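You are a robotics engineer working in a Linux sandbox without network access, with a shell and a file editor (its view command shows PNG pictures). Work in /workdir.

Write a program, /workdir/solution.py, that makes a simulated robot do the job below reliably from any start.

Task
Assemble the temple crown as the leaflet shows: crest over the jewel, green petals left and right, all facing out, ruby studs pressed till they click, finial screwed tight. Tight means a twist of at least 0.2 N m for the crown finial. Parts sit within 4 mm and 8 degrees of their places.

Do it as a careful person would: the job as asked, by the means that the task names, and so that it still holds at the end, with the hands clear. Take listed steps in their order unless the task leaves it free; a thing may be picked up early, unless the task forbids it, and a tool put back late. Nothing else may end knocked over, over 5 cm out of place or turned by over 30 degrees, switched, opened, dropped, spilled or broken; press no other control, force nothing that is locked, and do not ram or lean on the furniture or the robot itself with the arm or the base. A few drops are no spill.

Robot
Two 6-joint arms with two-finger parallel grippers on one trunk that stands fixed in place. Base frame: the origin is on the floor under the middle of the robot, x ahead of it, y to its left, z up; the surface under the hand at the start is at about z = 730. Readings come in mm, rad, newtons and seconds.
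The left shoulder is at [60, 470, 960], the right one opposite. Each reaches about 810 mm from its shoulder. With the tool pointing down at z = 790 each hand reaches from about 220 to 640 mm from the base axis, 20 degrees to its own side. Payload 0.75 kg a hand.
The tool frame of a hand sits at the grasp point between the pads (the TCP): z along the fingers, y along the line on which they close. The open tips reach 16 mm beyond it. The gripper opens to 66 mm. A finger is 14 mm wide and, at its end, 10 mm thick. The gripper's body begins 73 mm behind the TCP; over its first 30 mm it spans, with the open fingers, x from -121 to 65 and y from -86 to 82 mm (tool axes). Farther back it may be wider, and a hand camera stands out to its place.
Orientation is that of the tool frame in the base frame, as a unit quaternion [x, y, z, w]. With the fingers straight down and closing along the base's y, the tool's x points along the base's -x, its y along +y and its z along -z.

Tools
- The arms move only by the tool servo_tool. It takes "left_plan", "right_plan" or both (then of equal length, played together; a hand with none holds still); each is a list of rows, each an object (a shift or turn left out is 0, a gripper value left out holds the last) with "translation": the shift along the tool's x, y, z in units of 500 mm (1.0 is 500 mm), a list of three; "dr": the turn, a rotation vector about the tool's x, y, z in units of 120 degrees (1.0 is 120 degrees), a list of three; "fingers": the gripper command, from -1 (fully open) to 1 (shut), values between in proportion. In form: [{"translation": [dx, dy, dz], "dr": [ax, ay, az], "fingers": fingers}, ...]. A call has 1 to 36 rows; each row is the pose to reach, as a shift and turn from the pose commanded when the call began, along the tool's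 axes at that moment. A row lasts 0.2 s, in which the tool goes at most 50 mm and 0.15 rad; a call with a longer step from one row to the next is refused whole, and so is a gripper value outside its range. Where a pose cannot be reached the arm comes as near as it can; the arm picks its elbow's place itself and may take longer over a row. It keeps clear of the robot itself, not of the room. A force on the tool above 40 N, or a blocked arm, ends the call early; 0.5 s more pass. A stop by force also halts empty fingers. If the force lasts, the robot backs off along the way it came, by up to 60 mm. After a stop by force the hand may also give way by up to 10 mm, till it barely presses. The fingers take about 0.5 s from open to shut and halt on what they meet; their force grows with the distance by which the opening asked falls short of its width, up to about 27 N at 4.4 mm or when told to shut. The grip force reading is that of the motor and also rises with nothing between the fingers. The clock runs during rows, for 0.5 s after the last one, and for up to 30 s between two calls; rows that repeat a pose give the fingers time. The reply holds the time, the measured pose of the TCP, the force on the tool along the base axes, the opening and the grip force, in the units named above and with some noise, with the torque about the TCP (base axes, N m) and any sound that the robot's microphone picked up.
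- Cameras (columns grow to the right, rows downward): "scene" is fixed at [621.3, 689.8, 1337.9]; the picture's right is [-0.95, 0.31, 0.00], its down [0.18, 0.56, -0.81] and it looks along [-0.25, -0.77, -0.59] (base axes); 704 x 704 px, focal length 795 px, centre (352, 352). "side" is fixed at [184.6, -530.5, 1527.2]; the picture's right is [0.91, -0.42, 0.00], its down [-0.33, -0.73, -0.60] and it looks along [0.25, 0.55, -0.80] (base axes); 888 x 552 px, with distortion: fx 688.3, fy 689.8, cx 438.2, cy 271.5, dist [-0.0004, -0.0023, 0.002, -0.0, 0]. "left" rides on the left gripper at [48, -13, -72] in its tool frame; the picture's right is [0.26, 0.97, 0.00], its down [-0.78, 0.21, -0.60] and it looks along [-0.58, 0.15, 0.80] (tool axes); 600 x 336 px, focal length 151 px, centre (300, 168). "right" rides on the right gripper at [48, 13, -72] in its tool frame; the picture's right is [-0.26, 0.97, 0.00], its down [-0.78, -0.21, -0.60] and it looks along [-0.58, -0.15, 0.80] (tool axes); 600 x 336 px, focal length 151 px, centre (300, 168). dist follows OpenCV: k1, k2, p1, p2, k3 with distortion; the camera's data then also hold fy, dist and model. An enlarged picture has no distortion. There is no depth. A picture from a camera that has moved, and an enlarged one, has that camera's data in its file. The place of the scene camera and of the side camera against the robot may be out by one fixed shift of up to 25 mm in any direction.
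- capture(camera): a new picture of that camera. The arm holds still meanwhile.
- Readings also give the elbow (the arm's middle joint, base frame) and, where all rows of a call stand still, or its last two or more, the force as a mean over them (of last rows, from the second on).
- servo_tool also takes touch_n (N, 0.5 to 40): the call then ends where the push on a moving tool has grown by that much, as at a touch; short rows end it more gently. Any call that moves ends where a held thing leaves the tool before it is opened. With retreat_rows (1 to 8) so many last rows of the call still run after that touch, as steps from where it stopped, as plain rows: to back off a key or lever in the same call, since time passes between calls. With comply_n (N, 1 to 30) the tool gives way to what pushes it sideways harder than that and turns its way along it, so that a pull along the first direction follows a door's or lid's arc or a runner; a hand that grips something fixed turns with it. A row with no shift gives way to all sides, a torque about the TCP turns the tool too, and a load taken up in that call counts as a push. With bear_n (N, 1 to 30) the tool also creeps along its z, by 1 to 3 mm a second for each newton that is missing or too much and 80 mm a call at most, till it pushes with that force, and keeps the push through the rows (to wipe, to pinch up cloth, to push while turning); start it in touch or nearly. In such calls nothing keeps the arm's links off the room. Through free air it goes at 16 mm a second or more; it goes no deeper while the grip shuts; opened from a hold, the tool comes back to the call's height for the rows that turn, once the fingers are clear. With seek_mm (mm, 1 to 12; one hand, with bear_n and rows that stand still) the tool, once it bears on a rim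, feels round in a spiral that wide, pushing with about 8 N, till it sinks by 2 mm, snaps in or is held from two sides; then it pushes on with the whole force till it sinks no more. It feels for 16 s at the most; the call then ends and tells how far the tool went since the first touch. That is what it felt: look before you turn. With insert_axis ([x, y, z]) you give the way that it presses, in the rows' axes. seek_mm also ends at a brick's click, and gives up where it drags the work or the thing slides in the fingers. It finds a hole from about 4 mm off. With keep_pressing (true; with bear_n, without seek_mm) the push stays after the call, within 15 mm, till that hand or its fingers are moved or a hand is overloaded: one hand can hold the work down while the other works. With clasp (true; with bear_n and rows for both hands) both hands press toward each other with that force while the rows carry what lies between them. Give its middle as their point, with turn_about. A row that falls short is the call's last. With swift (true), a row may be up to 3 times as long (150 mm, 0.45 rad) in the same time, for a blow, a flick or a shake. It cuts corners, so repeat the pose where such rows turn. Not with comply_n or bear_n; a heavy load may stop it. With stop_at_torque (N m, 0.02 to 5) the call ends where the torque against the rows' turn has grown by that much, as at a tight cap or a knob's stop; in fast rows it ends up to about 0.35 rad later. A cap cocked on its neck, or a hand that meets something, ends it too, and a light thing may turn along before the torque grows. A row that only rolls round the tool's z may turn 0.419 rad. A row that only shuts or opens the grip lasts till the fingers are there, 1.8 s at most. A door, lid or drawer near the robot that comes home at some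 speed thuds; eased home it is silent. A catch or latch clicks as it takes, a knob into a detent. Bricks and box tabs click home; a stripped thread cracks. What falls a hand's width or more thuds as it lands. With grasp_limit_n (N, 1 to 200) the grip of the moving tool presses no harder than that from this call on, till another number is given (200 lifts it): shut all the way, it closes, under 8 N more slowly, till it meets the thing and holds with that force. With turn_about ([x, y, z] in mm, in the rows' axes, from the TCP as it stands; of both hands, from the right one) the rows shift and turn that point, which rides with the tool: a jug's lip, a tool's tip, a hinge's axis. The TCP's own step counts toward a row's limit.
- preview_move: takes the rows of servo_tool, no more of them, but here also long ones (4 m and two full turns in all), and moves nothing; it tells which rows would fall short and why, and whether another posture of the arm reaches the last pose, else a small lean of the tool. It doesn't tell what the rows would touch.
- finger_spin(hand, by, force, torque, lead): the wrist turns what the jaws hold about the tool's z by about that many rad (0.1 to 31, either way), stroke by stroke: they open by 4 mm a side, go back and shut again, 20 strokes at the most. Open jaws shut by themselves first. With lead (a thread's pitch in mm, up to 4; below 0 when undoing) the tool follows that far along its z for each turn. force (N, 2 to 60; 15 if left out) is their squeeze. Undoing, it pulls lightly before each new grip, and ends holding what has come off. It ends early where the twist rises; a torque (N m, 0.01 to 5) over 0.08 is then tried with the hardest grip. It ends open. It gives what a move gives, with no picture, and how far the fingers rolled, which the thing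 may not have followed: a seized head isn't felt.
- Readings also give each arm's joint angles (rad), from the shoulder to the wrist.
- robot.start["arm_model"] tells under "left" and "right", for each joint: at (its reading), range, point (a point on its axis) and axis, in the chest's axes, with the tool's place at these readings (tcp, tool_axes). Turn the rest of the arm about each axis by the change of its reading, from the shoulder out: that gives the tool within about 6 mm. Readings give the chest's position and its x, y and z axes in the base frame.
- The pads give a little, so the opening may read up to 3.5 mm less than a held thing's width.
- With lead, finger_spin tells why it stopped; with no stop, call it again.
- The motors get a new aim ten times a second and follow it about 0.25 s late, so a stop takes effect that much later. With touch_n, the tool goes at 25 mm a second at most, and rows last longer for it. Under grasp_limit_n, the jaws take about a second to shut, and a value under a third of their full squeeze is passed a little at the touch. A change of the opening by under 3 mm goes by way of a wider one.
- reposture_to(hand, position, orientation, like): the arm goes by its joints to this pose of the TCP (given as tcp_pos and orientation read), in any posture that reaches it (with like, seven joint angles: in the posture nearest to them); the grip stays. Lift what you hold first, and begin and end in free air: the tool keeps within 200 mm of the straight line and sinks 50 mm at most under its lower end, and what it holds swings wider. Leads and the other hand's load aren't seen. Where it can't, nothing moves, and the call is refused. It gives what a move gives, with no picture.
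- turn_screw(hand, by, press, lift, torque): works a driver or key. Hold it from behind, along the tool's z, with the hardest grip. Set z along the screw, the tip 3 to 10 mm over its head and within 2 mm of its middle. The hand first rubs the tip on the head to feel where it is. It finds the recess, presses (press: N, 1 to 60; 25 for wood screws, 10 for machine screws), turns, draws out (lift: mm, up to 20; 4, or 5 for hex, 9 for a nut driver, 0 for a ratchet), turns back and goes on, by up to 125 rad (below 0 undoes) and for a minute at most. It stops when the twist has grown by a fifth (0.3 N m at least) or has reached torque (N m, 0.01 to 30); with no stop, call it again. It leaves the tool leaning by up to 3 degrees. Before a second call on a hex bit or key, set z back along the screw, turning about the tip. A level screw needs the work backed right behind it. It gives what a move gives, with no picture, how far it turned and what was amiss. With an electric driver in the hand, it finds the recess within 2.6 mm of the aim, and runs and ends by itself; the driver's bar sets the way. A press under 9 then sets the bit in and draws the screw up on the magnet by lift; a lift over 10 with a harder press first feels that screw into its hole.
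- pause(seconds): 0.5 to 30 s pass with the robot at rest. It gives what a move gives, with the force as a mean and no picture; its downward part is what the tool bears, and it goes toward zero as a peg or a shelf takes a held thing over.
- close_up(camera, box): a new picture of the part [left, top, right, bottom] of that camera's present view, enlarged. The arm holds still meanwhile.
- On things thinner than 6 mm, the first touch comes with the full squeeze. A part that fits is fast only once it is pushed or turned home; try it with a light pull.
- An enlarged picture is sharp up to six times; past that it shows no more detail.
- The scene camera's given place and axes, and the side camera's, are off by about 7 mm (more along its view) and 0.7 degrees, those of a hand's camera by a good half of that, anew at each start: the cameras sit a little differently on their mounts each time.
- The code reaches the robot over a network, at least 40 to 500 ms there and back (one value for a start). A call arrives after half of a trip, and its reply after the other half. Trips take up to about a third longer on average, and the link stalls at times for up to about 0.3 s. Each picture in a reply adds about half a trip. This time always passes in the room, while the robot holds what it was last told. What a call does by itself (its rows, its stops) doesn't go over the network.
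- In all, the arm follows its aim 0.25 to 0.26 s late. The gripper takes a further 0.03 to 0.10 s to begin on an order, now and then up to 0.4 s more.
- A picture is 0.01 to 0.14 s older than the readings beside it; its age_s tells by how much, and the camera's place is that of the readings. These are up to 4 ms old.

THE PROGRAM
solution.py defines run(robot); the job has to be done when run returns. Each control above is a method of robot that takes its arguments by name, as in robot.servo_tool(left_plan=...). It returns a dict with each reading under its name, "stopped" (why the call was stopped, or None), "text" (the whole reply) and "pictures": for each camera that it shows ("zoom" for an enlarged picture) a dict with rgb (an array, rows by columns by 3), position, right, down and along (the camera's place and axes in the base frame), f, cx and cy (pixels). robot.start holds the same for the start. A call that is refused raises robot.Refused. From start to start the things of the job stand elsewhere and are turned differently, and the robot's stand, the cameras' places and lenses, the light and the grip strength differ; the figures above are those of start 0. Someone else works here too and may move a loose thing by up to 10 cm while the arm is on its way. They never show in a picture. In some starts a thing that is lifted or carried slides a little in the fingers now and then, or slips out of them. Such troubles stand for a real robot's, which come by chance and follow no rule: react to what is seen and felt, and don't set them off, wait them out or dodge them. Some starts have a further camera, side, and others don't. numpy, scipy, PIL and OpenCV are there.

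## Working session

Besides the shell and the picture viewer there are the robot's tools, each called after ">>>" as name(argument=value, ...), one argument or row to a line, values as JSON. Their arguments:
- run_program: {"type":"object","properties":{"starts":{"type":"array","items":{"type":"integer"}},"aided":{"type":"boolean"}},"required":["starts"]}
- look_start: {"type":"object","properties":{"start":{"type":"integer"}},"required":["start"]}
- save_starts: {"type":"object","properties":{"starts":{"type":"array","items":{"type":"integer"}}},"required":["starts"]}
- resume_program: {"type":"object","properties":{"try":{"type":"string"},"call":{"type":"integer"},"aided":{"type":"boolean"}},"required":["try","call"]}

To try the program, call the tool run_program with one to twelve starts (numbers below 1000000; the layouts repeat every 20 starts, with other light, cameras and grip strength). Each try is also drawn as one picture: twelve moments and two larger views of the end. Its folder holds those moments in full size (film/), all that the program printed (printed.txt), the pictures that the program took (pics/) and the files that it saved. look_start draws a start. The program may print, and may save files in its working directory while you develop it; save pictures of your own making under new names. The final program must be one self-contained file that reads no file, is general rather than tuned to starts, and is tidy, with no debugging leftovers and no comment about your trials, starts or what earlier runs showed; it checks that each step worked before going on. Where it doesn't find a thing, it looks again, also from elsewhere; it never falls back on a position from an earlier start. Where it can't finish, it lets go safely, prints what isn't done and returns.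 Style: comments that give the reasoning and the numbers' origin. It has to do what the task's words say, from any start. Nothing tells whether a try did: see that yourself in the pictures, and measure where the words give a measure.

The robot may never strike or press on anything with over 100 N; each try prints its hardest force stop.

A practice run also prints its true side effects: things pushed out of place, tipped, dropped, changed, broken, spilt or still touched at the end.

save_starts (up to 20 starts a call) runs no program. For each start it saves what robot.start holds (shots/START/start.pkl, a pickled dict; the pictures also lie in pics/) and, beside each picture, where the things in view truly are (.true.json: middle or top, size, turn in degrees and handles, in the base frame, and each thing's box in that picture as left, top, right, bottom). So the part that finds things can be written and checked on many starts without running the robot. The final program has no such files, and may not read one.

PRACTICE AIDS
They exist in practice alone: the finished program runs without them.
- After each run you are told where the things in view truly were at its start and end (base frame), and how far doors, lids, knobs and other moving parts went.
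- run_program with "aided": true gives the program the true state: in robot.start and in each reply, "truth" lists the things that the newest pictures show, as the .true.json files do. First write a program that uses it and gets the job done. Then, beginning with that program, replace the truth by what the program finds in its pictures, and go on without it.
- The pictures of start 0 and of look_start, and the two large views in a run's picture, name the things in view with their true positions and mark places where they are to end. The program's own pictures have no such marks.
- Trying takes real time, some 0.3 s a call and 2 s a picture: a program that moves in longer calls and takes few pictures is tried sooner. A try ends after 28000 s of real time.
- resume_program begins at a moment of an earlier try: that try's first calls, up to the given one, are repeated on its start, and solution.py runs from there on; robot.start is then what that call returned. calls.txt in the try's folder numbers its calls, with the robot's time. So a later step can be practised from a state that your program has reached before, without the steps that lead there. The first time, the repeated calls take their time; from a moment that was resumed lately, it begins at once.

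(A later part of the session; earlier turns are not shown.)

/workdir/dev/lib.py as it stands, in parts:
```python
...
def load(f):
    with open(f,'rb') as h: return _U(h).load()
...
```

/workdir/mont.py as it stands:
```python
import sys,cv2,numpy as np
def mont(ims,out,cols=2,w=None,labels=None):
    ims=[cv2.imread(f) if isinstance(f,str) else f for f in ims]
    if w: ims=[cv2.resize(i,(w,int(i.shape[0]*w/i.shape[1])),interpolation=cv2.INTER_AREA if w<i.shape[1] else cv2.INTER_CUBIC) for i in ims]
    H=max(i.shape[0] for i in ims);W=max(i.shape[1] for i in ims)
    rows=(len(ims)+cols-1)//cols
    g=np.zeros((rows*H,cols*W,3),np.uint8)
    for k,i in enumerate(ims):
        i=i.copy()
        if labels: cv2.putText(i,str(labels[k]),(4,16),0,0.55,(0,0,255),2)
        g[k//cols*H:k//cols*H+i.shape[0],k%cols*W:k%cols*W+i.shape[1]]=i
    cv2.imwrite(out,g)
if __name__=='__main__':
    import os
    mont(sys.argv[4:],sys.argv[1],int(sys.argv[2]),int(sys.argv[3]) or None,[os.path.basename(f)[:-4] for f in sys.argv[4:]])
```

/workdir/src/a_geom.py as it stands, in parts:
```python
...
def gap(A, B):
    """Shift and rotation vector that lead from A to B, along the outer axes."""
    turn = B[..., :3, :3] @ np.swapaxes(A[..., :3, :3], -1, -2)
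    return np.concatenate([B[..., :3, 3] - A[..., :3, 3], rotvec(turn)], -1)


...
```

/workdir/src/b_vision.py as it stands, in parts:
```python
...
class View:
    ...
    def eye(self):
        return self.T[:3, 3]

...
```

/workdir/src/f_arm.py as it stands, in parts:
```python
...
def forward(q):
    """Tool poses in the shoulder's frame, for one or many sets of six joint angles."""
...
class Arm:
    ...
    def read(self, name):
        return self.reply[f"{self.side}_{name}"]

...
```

View /workdir/v/a.png

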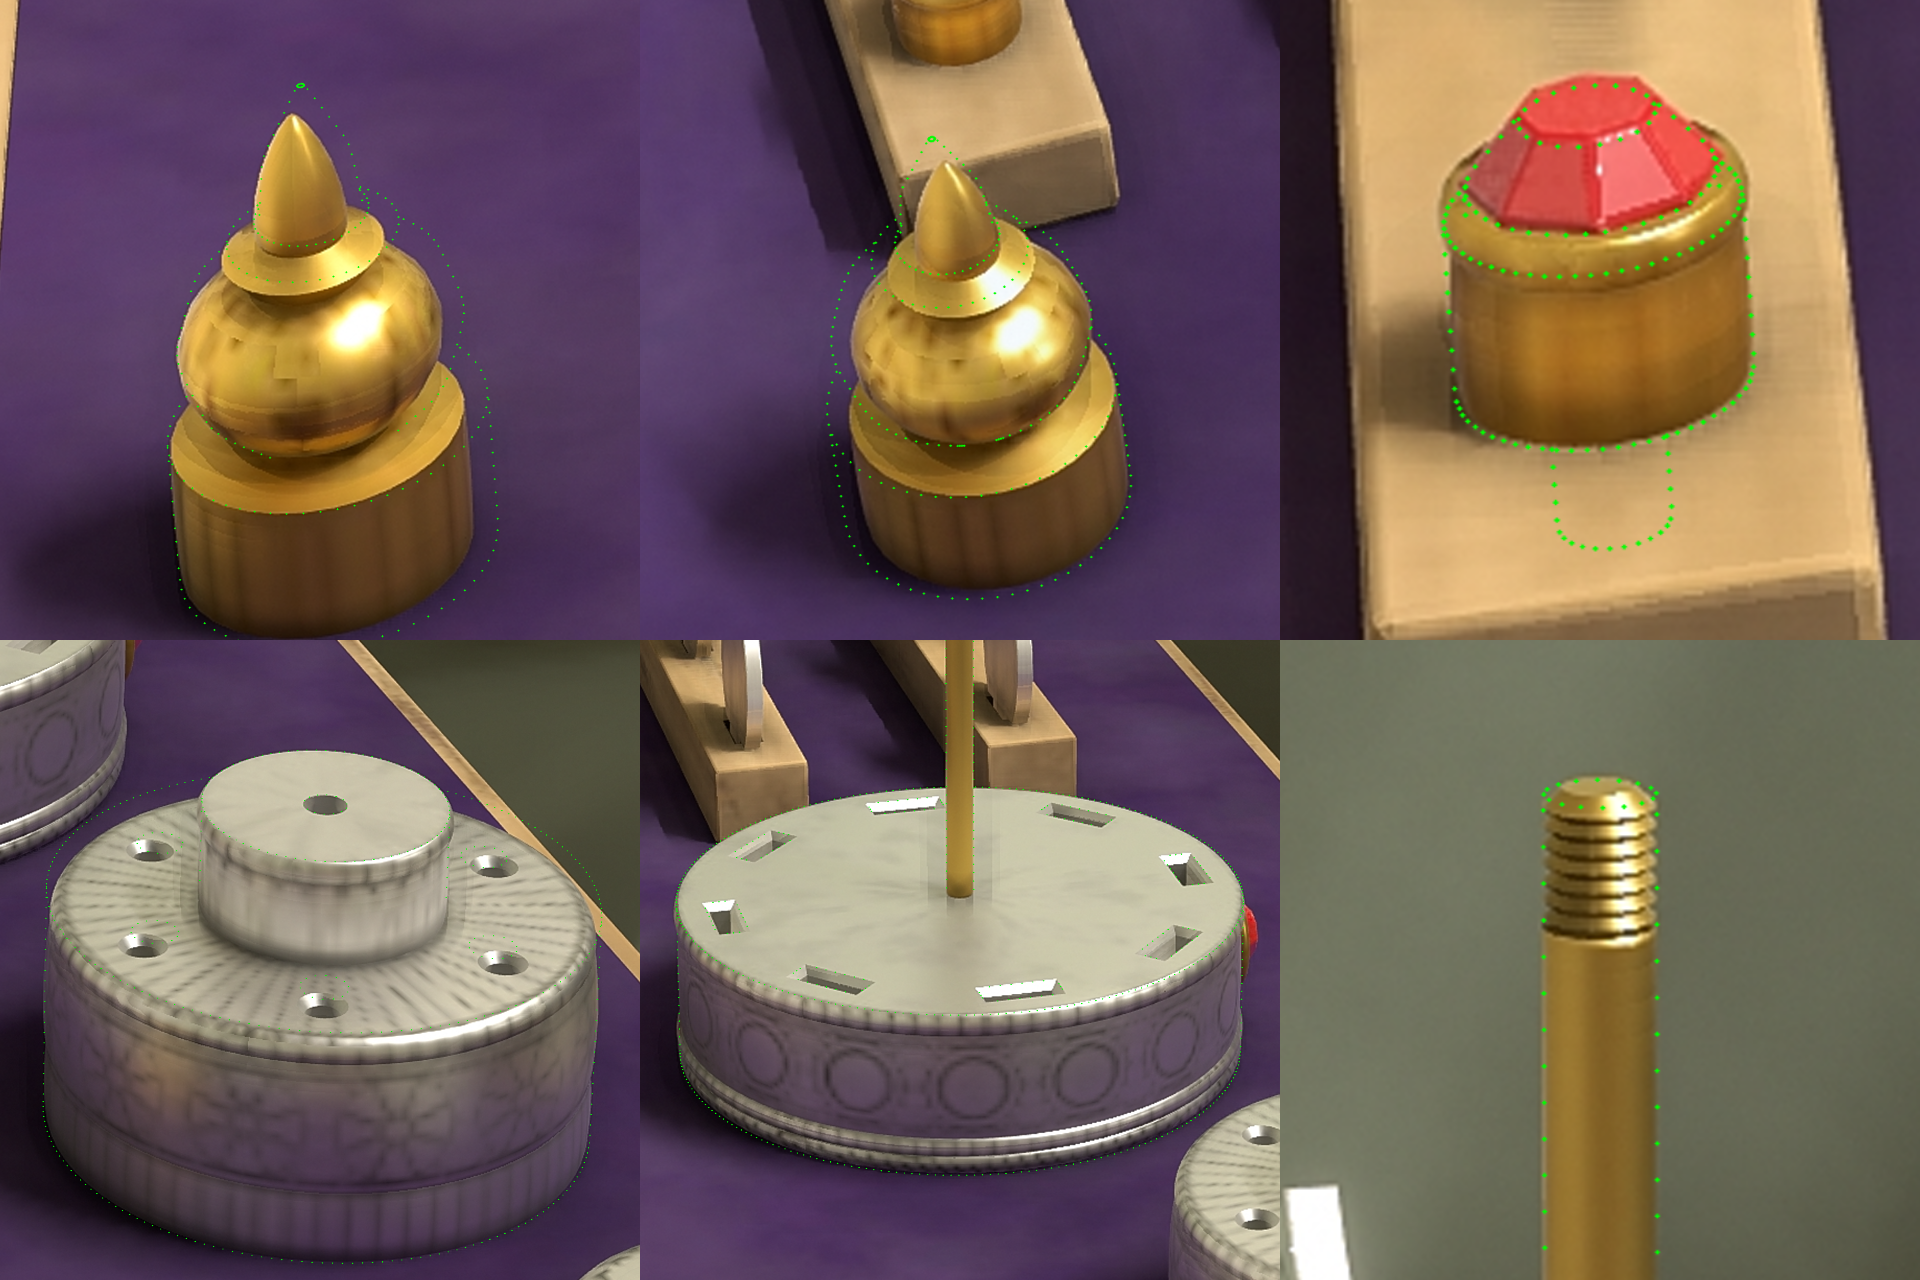

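```bash
cd /workdir; cat > t3.py <<'E'
exec(open('dev/off.py').read())
L=pickle.load(open('runs/004_start0/log.pkl','rb'))
tau=[];dq=[]
for t,qc,qm,r in L:
    T=forward(qm); J=np.array([gap(T,forward(qm+1e-5*e))/1e-5 for e in np.eye(6)]).T
    W=np.r_[np.array(r['right_wrist_force'])/1000,r['right_moment']]
    tau.append(J.T@W); dq.append(qm-qc)
tau=np.array(tau);dq=np.array(dq)
for j in range(6):
    k=np.polyfit(dq[:,j],tau[:,j],1); print(j,k,np.corrcoef(dq[:,j],tau[:,j])[0,1],tau[:,j].std(),dq[:,j].std())
E
python3 t3.py
```

```text
0 [37.66  0.01] 0.30006988317786254 0.26695198388890934 0.002127310060963497
1 [70.42 -0.18] 0.6700046724050676 0.42268887496750734 0.0040215004808858605
2 [63.67  0.15] 0.41034098333147323 0.6557243442450816 0.004226233659166372
3 [11.24 -0.  ] 0.4605523241504121 0.0963334290229962 0.00394809837581026
4 [21.4  -0.05] 0.3188693997390513 0.2961482880211826 0.004412364586835067
5 [ 2.81 -0.01] 0.2828881290332574 0.05048206860094554 0.005076669390166192
```

```bash
cd /workdir; ls; wc -l src/*.py dev/*.py; cat build.sh
```

```text
__pycache__
ba.pkl
ba.py
build.sh
dev
em.py
em2.py
ex.py
fixed.pkl
grid.py
m1.py
m2.py
mont.py
pics
runs
sc0.npy
shots
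solution.py
src
start0
t1.py
t2.py
t3.py
t4.py
v
vis.py
  115 src/a_geom.py
  190 src/b_vision.py
   91 src/c_shape.py
  106 src/d_tray.py
   26 src/e_hand.py
  195 src/f_arm.py
   34 src/g_parts.py
   75 dev/lib.py
    6 dev/mock.py
   25 dev/off.py
   48 dev/x1.py
   31 dev/x2.py
   23 dev/x3.py
  965 total
#!/bin/bash
# build.sh [tail file]: concatenates the sources (and a development tail) into solution.py
cd /workdir
python3 - "$@" <<'P'
import sys,glob
parts=[open(f).read().strip('\n') for f in sorted(glob.glob('src/[a-z]_*.py'))+sys.argv[1:]]
open('solution.py','w').write('\n\n\n'.join(parts)+'\n')
P
python3 -m py_compile solution.py
```

```bash
cd /workdir; cat src/a_geom.py src/b_vision.py src/c_shape.py
```

```text
"""Assembles the temple crown in the order of its leaflet.

All work is done in the tray frame: its origin is on the mat under the spindle, x points from the
jewel to the halo slot, z up; lengths are in mm.  The readings of the arms are off by degrees, so
each arm first calibrates itself by looking at the tray, whose measures are known.
"""
import copy
import itertools

import cv2
import numpy as np
from scipy.optimize import least_squares
from scipy.spatial import ConvexHull
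from scipy.spatial.transform import Rotation

X, Y, Z = np.eye(3)
DEG = np.pi / 180


# ---------------------------------------------------------------------------------------------
# Poses: 4 x 4 matrices
# ---------------------------------------------------------------------------------------------

def unit(v):
    return v / np.maximum(np.linalg.norm(v, axis=-1, keepdims=True), 1e-9)


def norm(v):
    return float(np.linalg.norm(v))


def rot(v):
    return cv2.Rodrigues(np.asarray(v, float))[0]


def rotvec(R):
    return Rotation.from_matrix(R).as_rotvec()


def plane_turn(a, i, j):
    """Rotations by the angles a (one or many) that carry axis i toward axis j."""
    R = np.zeros(np.shape(a) + (3, 3)) + np.eye(3)
    R[..., i, i] = R[..., j, j] = np.cos(a)
    R[..., j, i], R[..., i, j] = np.sin(a), -np.sin(a)
    return R


def rx(a):
    return plane_turn(a, 1, 2)


def ry(a):
    return plane_turn(a, 2, 0)


def rz(a):
    return plane_turn(a, 0, 1)


def pose(p=(0, 0, 0), R=np.eye(3)):
    T = np.zeros(np.broadcast_shapes(np.shape(p)[:-1], R.shape[:-2]) + (4, 4))
    T[..., :3, :3], T[..., :3, 3], T[..., 3, 3] = R, p, 1
    return T


def small(x):
    """The pose for a shift x[:3] and a rotation vector x[3:6]."""
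    return pose(x[:3], rot(x[3:6]))


def inv(T):
    R = np.swapaxes(T[..., :3, :3], -1, -2)
    return pose(-(R @ T[..., :3, 3:])[..., 0], R)


def apply(T, P):
    return np.asarray(P, float) @ T[:3, :3].T + T[:3, 3]


def shifted(T, d):
    return pose(T[..., :3, 3] + d, T[..., :3, :3])


def turned(T, w, about):
    """T after a turn by the rotation vector w about a point."""
    R = rot(w)
    return pose(about + R @ (T[:3, 3] - about), R @ T[:3, :3])


def gap(A, B):
    """Shift and rotation vector that lead from A to B, along the outer axes."""
    turn = B[..., :3, :3] @ np.swapaxes(A[..., :3, :3], -1, -2)
    return np.concatenate([B[..., :3, 3] - A[..., :3, 3], rotvec(turn)], -1)


def between(A, B, t):
    d = gap(A, B) * t
    return pose(A[:3, 3] + d[:3], rot(d[3:]) @ A[:3, :3])


def heading(a):
    return np.stack([np.cos(a), np.sin(a), np.zeros_like(a)], -1)


def leaning(yaw, lean):
    """Tool axes with the closing line level and the camera toward `yaw`.

    A positive lean moves the wrist toward the camera's side, which brings the camera down."""
    return rz(yaw) @ ry(lean) @ np.diag([1.0, -1, -1])


def wrap(a, period=2 * np.pi):
    return (a + period / 2) % period - period / 2


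# ---------------------------------------------------------------------------------------------
# Pictures and the fitting of outlines to them
# ---------------------------------------------------------------------------------------------

class View:
    """A picture with the pose T of its camera (x right, y down, z along the view)."""

    def __init__(self, picture, T=None):
        self.rgb = np.asarray(picture["rgb"])
        u, _, vt = np.linalg.svd(np.array([picture[k] for k in ("right", "down", "along")]).T)
        self.told = pose(picture["position"], u @ vt)
        self.T = self.told if T is None else T
        self.f = picture["f"]
        self.c = np.array([picture["cx"], picture["cy"]]) - 0.5  # pixel centres are whole numbers
        self.size = np.array(self.rgb.shape[1::-1])

    @property
    def eye(self):
        return self.T[:3, 3]

    def at(self, T):
        other = copy.copy(self)
        other.T = T
        return other

    def local(self, P):
        return (np.asarray(P, float) - self.eye) @ self.T[:3, :3]

    def project(self, P):
        d = self.local(P)
        return d[..., :2] / np.maximum(d[..., 2:], 1e-3) * self.f + self.c

    def ray(self, u):
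        u = (np.asarray(u, float) - self.c) / self.f
        return np.concatenate([u, np.ones_like(u[..., :1])], -1) @ self.T[:3, :3].T

    def on_level(self, u, z):
        d = self.ray(u)
        return self.eye + d * (z - self.eye[2]) / np.minimum(d[..., 2:], -1e-6)

    def sees(self, P, margin=3):
        u = self.project(P)
        return (self.local(P)[..., 2] > 10) & np.all((u > margin) & (u < self.size - 1 - margin), -1)

    def colours(self, P):
        return sample(self.rgb, self.project(P)[None])[0].astype(np.float32)


def sample(image, u):
    u = u.astype(np.float32)
    return cv2.remap(image, u[..., 0], u[..., 1], cv2.INTER_LINEAR, borderMode=cv2.BORDER_REPLICATE)


def log_colours(rgb):
    """log(red / green) and log(blue / green), which shade leaves alone; +8 calms the dark noise."""
    r, g, b = np.moveaxis(np.log(np.asarray(rgb, np.float32) + 8), -1, 0)
    return r - g, b - g


def ramp(v, low, high):
    return np.clip((v - low) / (high - low), 0, 1)


def purple(rgb):
    """1 on the mat (log colours about 0.4 and 0.7), 0 on wood, gold and white."""
    r, b = log_colours(rgb)
    return ramp(np.minimum(b, 2 * r + 0.1), 0.15, 0.4)


# An outline is an array with a row for each point: place (3), direction of the edge (3), outward
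# direction (3), and the kind of edge.
ON_MAT, ANY = 0, 1


def rows(P, along, out, kind):
    P = np.asarray(P, float)
    return np.c_[P, np.broadcast_to(along, P.shape), np.broadcast_to(out, P.shape), np.full(len(P), kind)]


def line(a, b, n, out, kind):
    a, b = np.asarray(a, float), np.asarray(b, float)
    return rows(a + (b - a) * (np.arange(n)[:, None] + 0.5) / n, unit(b - a), out, kind)


def circle(centre, radius, n, kind):
    a = np.arange(n) * 2 * np.pi / n
    out = np.c_[np.cos(a), np.sin(a), 0 * a]
    return rows(centre + radius * out, np.cross(Z, out), out, kind)


def placed(T, E):
    R = T[:3, :3].T
    return np.c_[apply(T, E[:, :3]), E[:, 3:6] @ R, E[:, 6:9] @ R, E[:, 9]]


def edge_normals(view, E):
    u = view.project(E[:, :3])
    t = unit(view.project(E[:, :3] + 0.05 * E[:, 3:6]) - u)
    n = np.c_[t[:, 1], -t[:, 0]]
    outward = ((view.project(E[:, :3] + 0.05 * E[:, 6:9]) - u) * n).sum(1)
    return u, n * np.where(outward < 0, -1, 1)[:, None]


def find_edges(view, E, reach):
    """Searches across each outline point for its edge: pixel, normal, and whether one was found."""
    u, n = edge_normals(view, E)
    s = np.arange(-reach - 3, reach + 3.01, 0.5)
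    image = view.rgb.astype(np.float32)
    across = u[:, None] + s[:, None] * n[:, None]
    along = np.c_[-n[:, 1], n[:, 0]][:, None]
    profile = sum(sample(image, across + k * along) for k in (-1, 0, 1)) / 3
    fall = np.zeros_like(profile)
    fall[:, 1:-1] = profile[:, :-2] - profile[:, 2:]
    mat = purple(profile)
    meets_mat = np.zeros_like(mat)
    meets_mat[:, 4:-4] = mat[:, 8:] * (1 - mat[:, :-8]) * (profile[:, :-8, 0] > profile[:, 8:, 0])
    on_mat = E[:, 9:] == ON_MAT
    strength = np.where(on_mat, fall[..., 1], np.sqrt((fall ** 2).mean(-1)))
    peak = np.zeros_like(strength)
    middle = strength[:, 6:-6]
    peak[:, 6:-6] = np.maximum(middle, 0) * (middle >= strength[:, 5:-7]) * (middle > strength[:, 7:-5])
    peak *= ~on_mat | (meets_mat > 0.4)
    i = (np.sqrt(peak) * np.exp(-0.5 * (s / reach) ** 2)).argmax(1).clip(1, len(s) - 2)
    k = np.arange(len(u))
    a, b, c = (strength[k, i + j] for j in (-1, 0, 1))
    offset = s[i] + 0.5 * np.clip(0.5 * (a - c) / np.minimum(a - 2 * b + c, -1e-6), -0.5, 0.5)
    return u + n * offset[:, None], n, peak[k, i] > 6  # the grain gives steps of up to 6 levels


class Fit:
    """Pose T of a thing, its information (outer axes), and how many outline points agree."""

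    def __init__(self, T, information, hits, sought):
        self.T, self.information, self.hits = T, information, hits
        self.share = hits / max(sought, 1)


def fit_outline(views, outline, T, reaches, prior):
    """Moves the pose T until outline(eye in the thing's frame) lies on the pictures' edges.

    reaches: how far each round searches, in pixels.  prior: information that holds T where it is."""
    start, information, hits, sought = T, prior, 0, 0
    for reach in reaches:
        found, sought = [], 0
        for view in views:
            model = outline(apply(inv(T), view.eye))
            E = placed(T, model)
            seen = view.sees(E[:, :3]) & ~hidden_by_fingers(view, E[:, :3])
            if seen.any():
                u, n, ok = find_edges(view, E[seen], reach)
                found.append((view, model[seen][ok, :3], u[ok], n[ok]))
                sought += seen.sum()
        if sum(len(f[1]) for f in found) < 6:
            return Fit(T, prior, 0, sought)
        for scale in (reach / 2, reach / 3, reach / 4, reach / 4):
            J, r = [], []
            for view, points, u, n in found:
                P = apply(T, points)
                d = view.local(P)
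                slope = np.c_[n, -(n * d[:, :2]).sum(1) / d[:, 2]] * view.f / d[:, 2:] @ view.T[:3, :3].T
                J.append(np.c_[slope, np.cross(P - T[:3, 3], slope)])
                r.append(((u - view.project(P)) * n).sum(1))
            J, r = np.vstack(J), np.concatenate(r)
            weight = 1 / (1 + (r / max(scale, 0.4)) ** 2) / max(scale, 1) ** 2
            information = J.T @ (J * weight[:, None]) + prior
            step = np.linalg.solve(information, J.T @ (r * weight) - prior @ gap(start, T))
            T = pose(T[:3, 3] + step[:3], rot(step[3:]) @ T[:3, :3])
        hits = int((np.abs(r) < max(1.0, reach / 3)).sum())
    return Fit(T, information, hits, sought)


def belief(mm, degrees):
    """Information for a pose that is known to so many mm and degrees (one value or three each)."""
    return np.diag(1 / np.r_[np.ones(3) * mm, np.ones(3) * np.asarray(degrees) * DEG] ** 2)


def hidden_by_fingers(view, P):
    """Which points lie behind a finger of the hand that took the picture."""
    hidden = np.zeros(len(P), bool)
    d = view.local(P)
    for planes in getattr(view, "fingers", ()):
        # The sight line t * d, 0 < t < 1, is inside the finger between its last entry and first exit.
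        speed = d @ planes[:, :3].T
        t = -planes[:, 3] / np.where(np.abs(speed) < 1e-9, 1e-9, speed)
        enters = np.where(speed < 0, t, 0).max(1)
        leaves = np.where(speed >= 0, t, 1).min(1)
        hidden |= enters < np.minimum(leaves, 1)
    return hidden


# ---------------------------------------------------------------------------------------------
# Shapes: unions of convex pieces, which give outlines, hide things and stand in the way
# ---------------------------------------------------------------------------------------------

def box(x, y, z):
    return np.array(list(itertools.product(x, y, z)), float)


def plate(profile, thickness=4.0):
    """Corners of a flat piece across x, from (half width, z) pairs."""
    return np.vstack([box((-thickness / 2, thickness / 2), (-w, w), [z]) for w, z in profile])


def lathe(profile, sides=40):
    """Corners of a piece that is round about z, from (radius, z) pairs."""
    return np.vstack([r * heading(np.arange(sides) * 2 * np.pi / sides) + z * Z for r, z in profile])


def depth_outside(planes, P):
    """How far points are outside a convex piece (a little less off its edges); below 0 inside."""
    return (P @ planes[:, :3].T + planes[:, 3]).max(-1)


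def crosses(planes, eye, P):
    """Which sight lines from the eye to the points go through a convex piece."""
    speed = (P - eye) @ planes[:, :3].T
    t = -(planes[:, :3] @ eye + planes[:, 3]) / np.where(np.abs(speed) < 1e-9, 1e-9, speed)
    # A line is inside between the last plane that it enters and the first that it leaves.
    return np.where(speed < 0, t, 0).max(1) < np.minimum(np.where(speed >= 0, t, 1).min(1), 1)


class Shape:
    """pieces: corner points of each convex piece.  marks: outline rows drawn on faces that look
    along +z (holes and slots), or along -z where they lie at the very bottom."""

    def __init__(self, pieces, kind=ANY, marks=np.zeros((0, 10)), spacing=2.0):
        self.planes, self.marks = [], marks
        edges, faces, owners, surface = [], [], [], []
        for index, corners in enumerate(pieces):
            hull = ConvexHull(corners)
            self.planes.append(np.unique(hull.equations.round(4), axis=0))
            for i, k in itertools.product(range(len(hull.simplices)), range(3)):
                j = hull.neighbors[i, k]
                a, b = corners[np.delete(hull.simplices[i], k)]
                n1, n2 = hull.equations[[i, j], :3]
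                if i < j and n1 @ n2 < 0.9999:
                    count = int(norm(b - a) / spacing) + 1
                    edges.append(line(a, b, count, unit(n1 + n2), kind))
                    faces += [(n1, n2)] * count
                    owners += [index] * count
            surface.append(corners[hull.vertices])
        edges, faces, owners = np.vstack(edges), np.array(faces), np.array(owners)
        # An edge that runs along or into another piece isn't one of the whole.
        free = np.all([(owners == i) | (depth_outside(planes, edges[:, :3]) > 0.2)
                       for i, planes in enumerate(self.planes)], 0)
        self.edges, self.faces, self.owners = edges[free], faces[free], owners[free]
        self.sharp = (self.faces[:, 0] * self.faces[:, 1]).sum(1) < np.cos(35 * DEG)
        points = np.vstack(surface + [edges[:, :3]])
        self.points = points[np.unique((points / (2 * spacing)).round(), axis=0, return_index=True)[1]]
        self.low, self.high = points.min(0), points.max(0)
        self.middle = (self.low + self.high) / 2
        self.radius = np.linalg.norm(points - self.middle, axis=1).max()

    def outline(self, eye):
        """The contour, the sharp edges and the marks that show from there."""
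        facing = np.einsum("nij,nj->ni", self.faces, eye - self.edges[:, :3]) > 0
        contour = facing[:, 0] != facing[:, 1]
        shown = contour | (facing[:, 0] & self.sharp)
        E, owners = self.edges[shown], self.owners[shown]
        E[~contour[shown], 9] = ANY
        up = np.where(self.marks[:, 2] > self.low[2], 1, -1)
        marks = self.marks[up * unit(eye - self.marks[:, :3])[:, 2] > 0.15]
        E, owners = np.vstack([E, marks]), np.r_[owners, [-1] * len(marks)]
        for i, planes in enumerate(self.planes if len(self.planes) > 1 else ()):
            seen = (owners == i) | ~crosses(planes + [0, 0, 0, 0.1], eye, E[:, :3])
            E, owners = E[seen], owners[seen]
        return E

    def hides(self, T, eye, P, margin=0.0):
        """Which points the shape at the pose T hides from the eye."""
        eye, P = apply(inv(T), eye), apply(inv(T), P)
        off = np.linalg.norm(np.cross(unit(P - eye), self.middle - eye), axis=1)
        near, hidden = np.flatnonzero(off < self.radius + margin), np.zeros(len(P), bool)
        for planes in self.planes if len(near) else ():
            hidden[near] |= crosses(planes - [0, 0, 0, margin], eye, P[near])
        return hidden

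    def distance(self, P):
        """How far the nearest of these points (in the shape's frame) is from it; 99 mm at most."""
        P = P[np.linalg.norm(P - self.middle, axis=1) < self.radius + 40]
        return min(depth_outside(planes, P).min(initial=99.0) for planes in self.planes)
```

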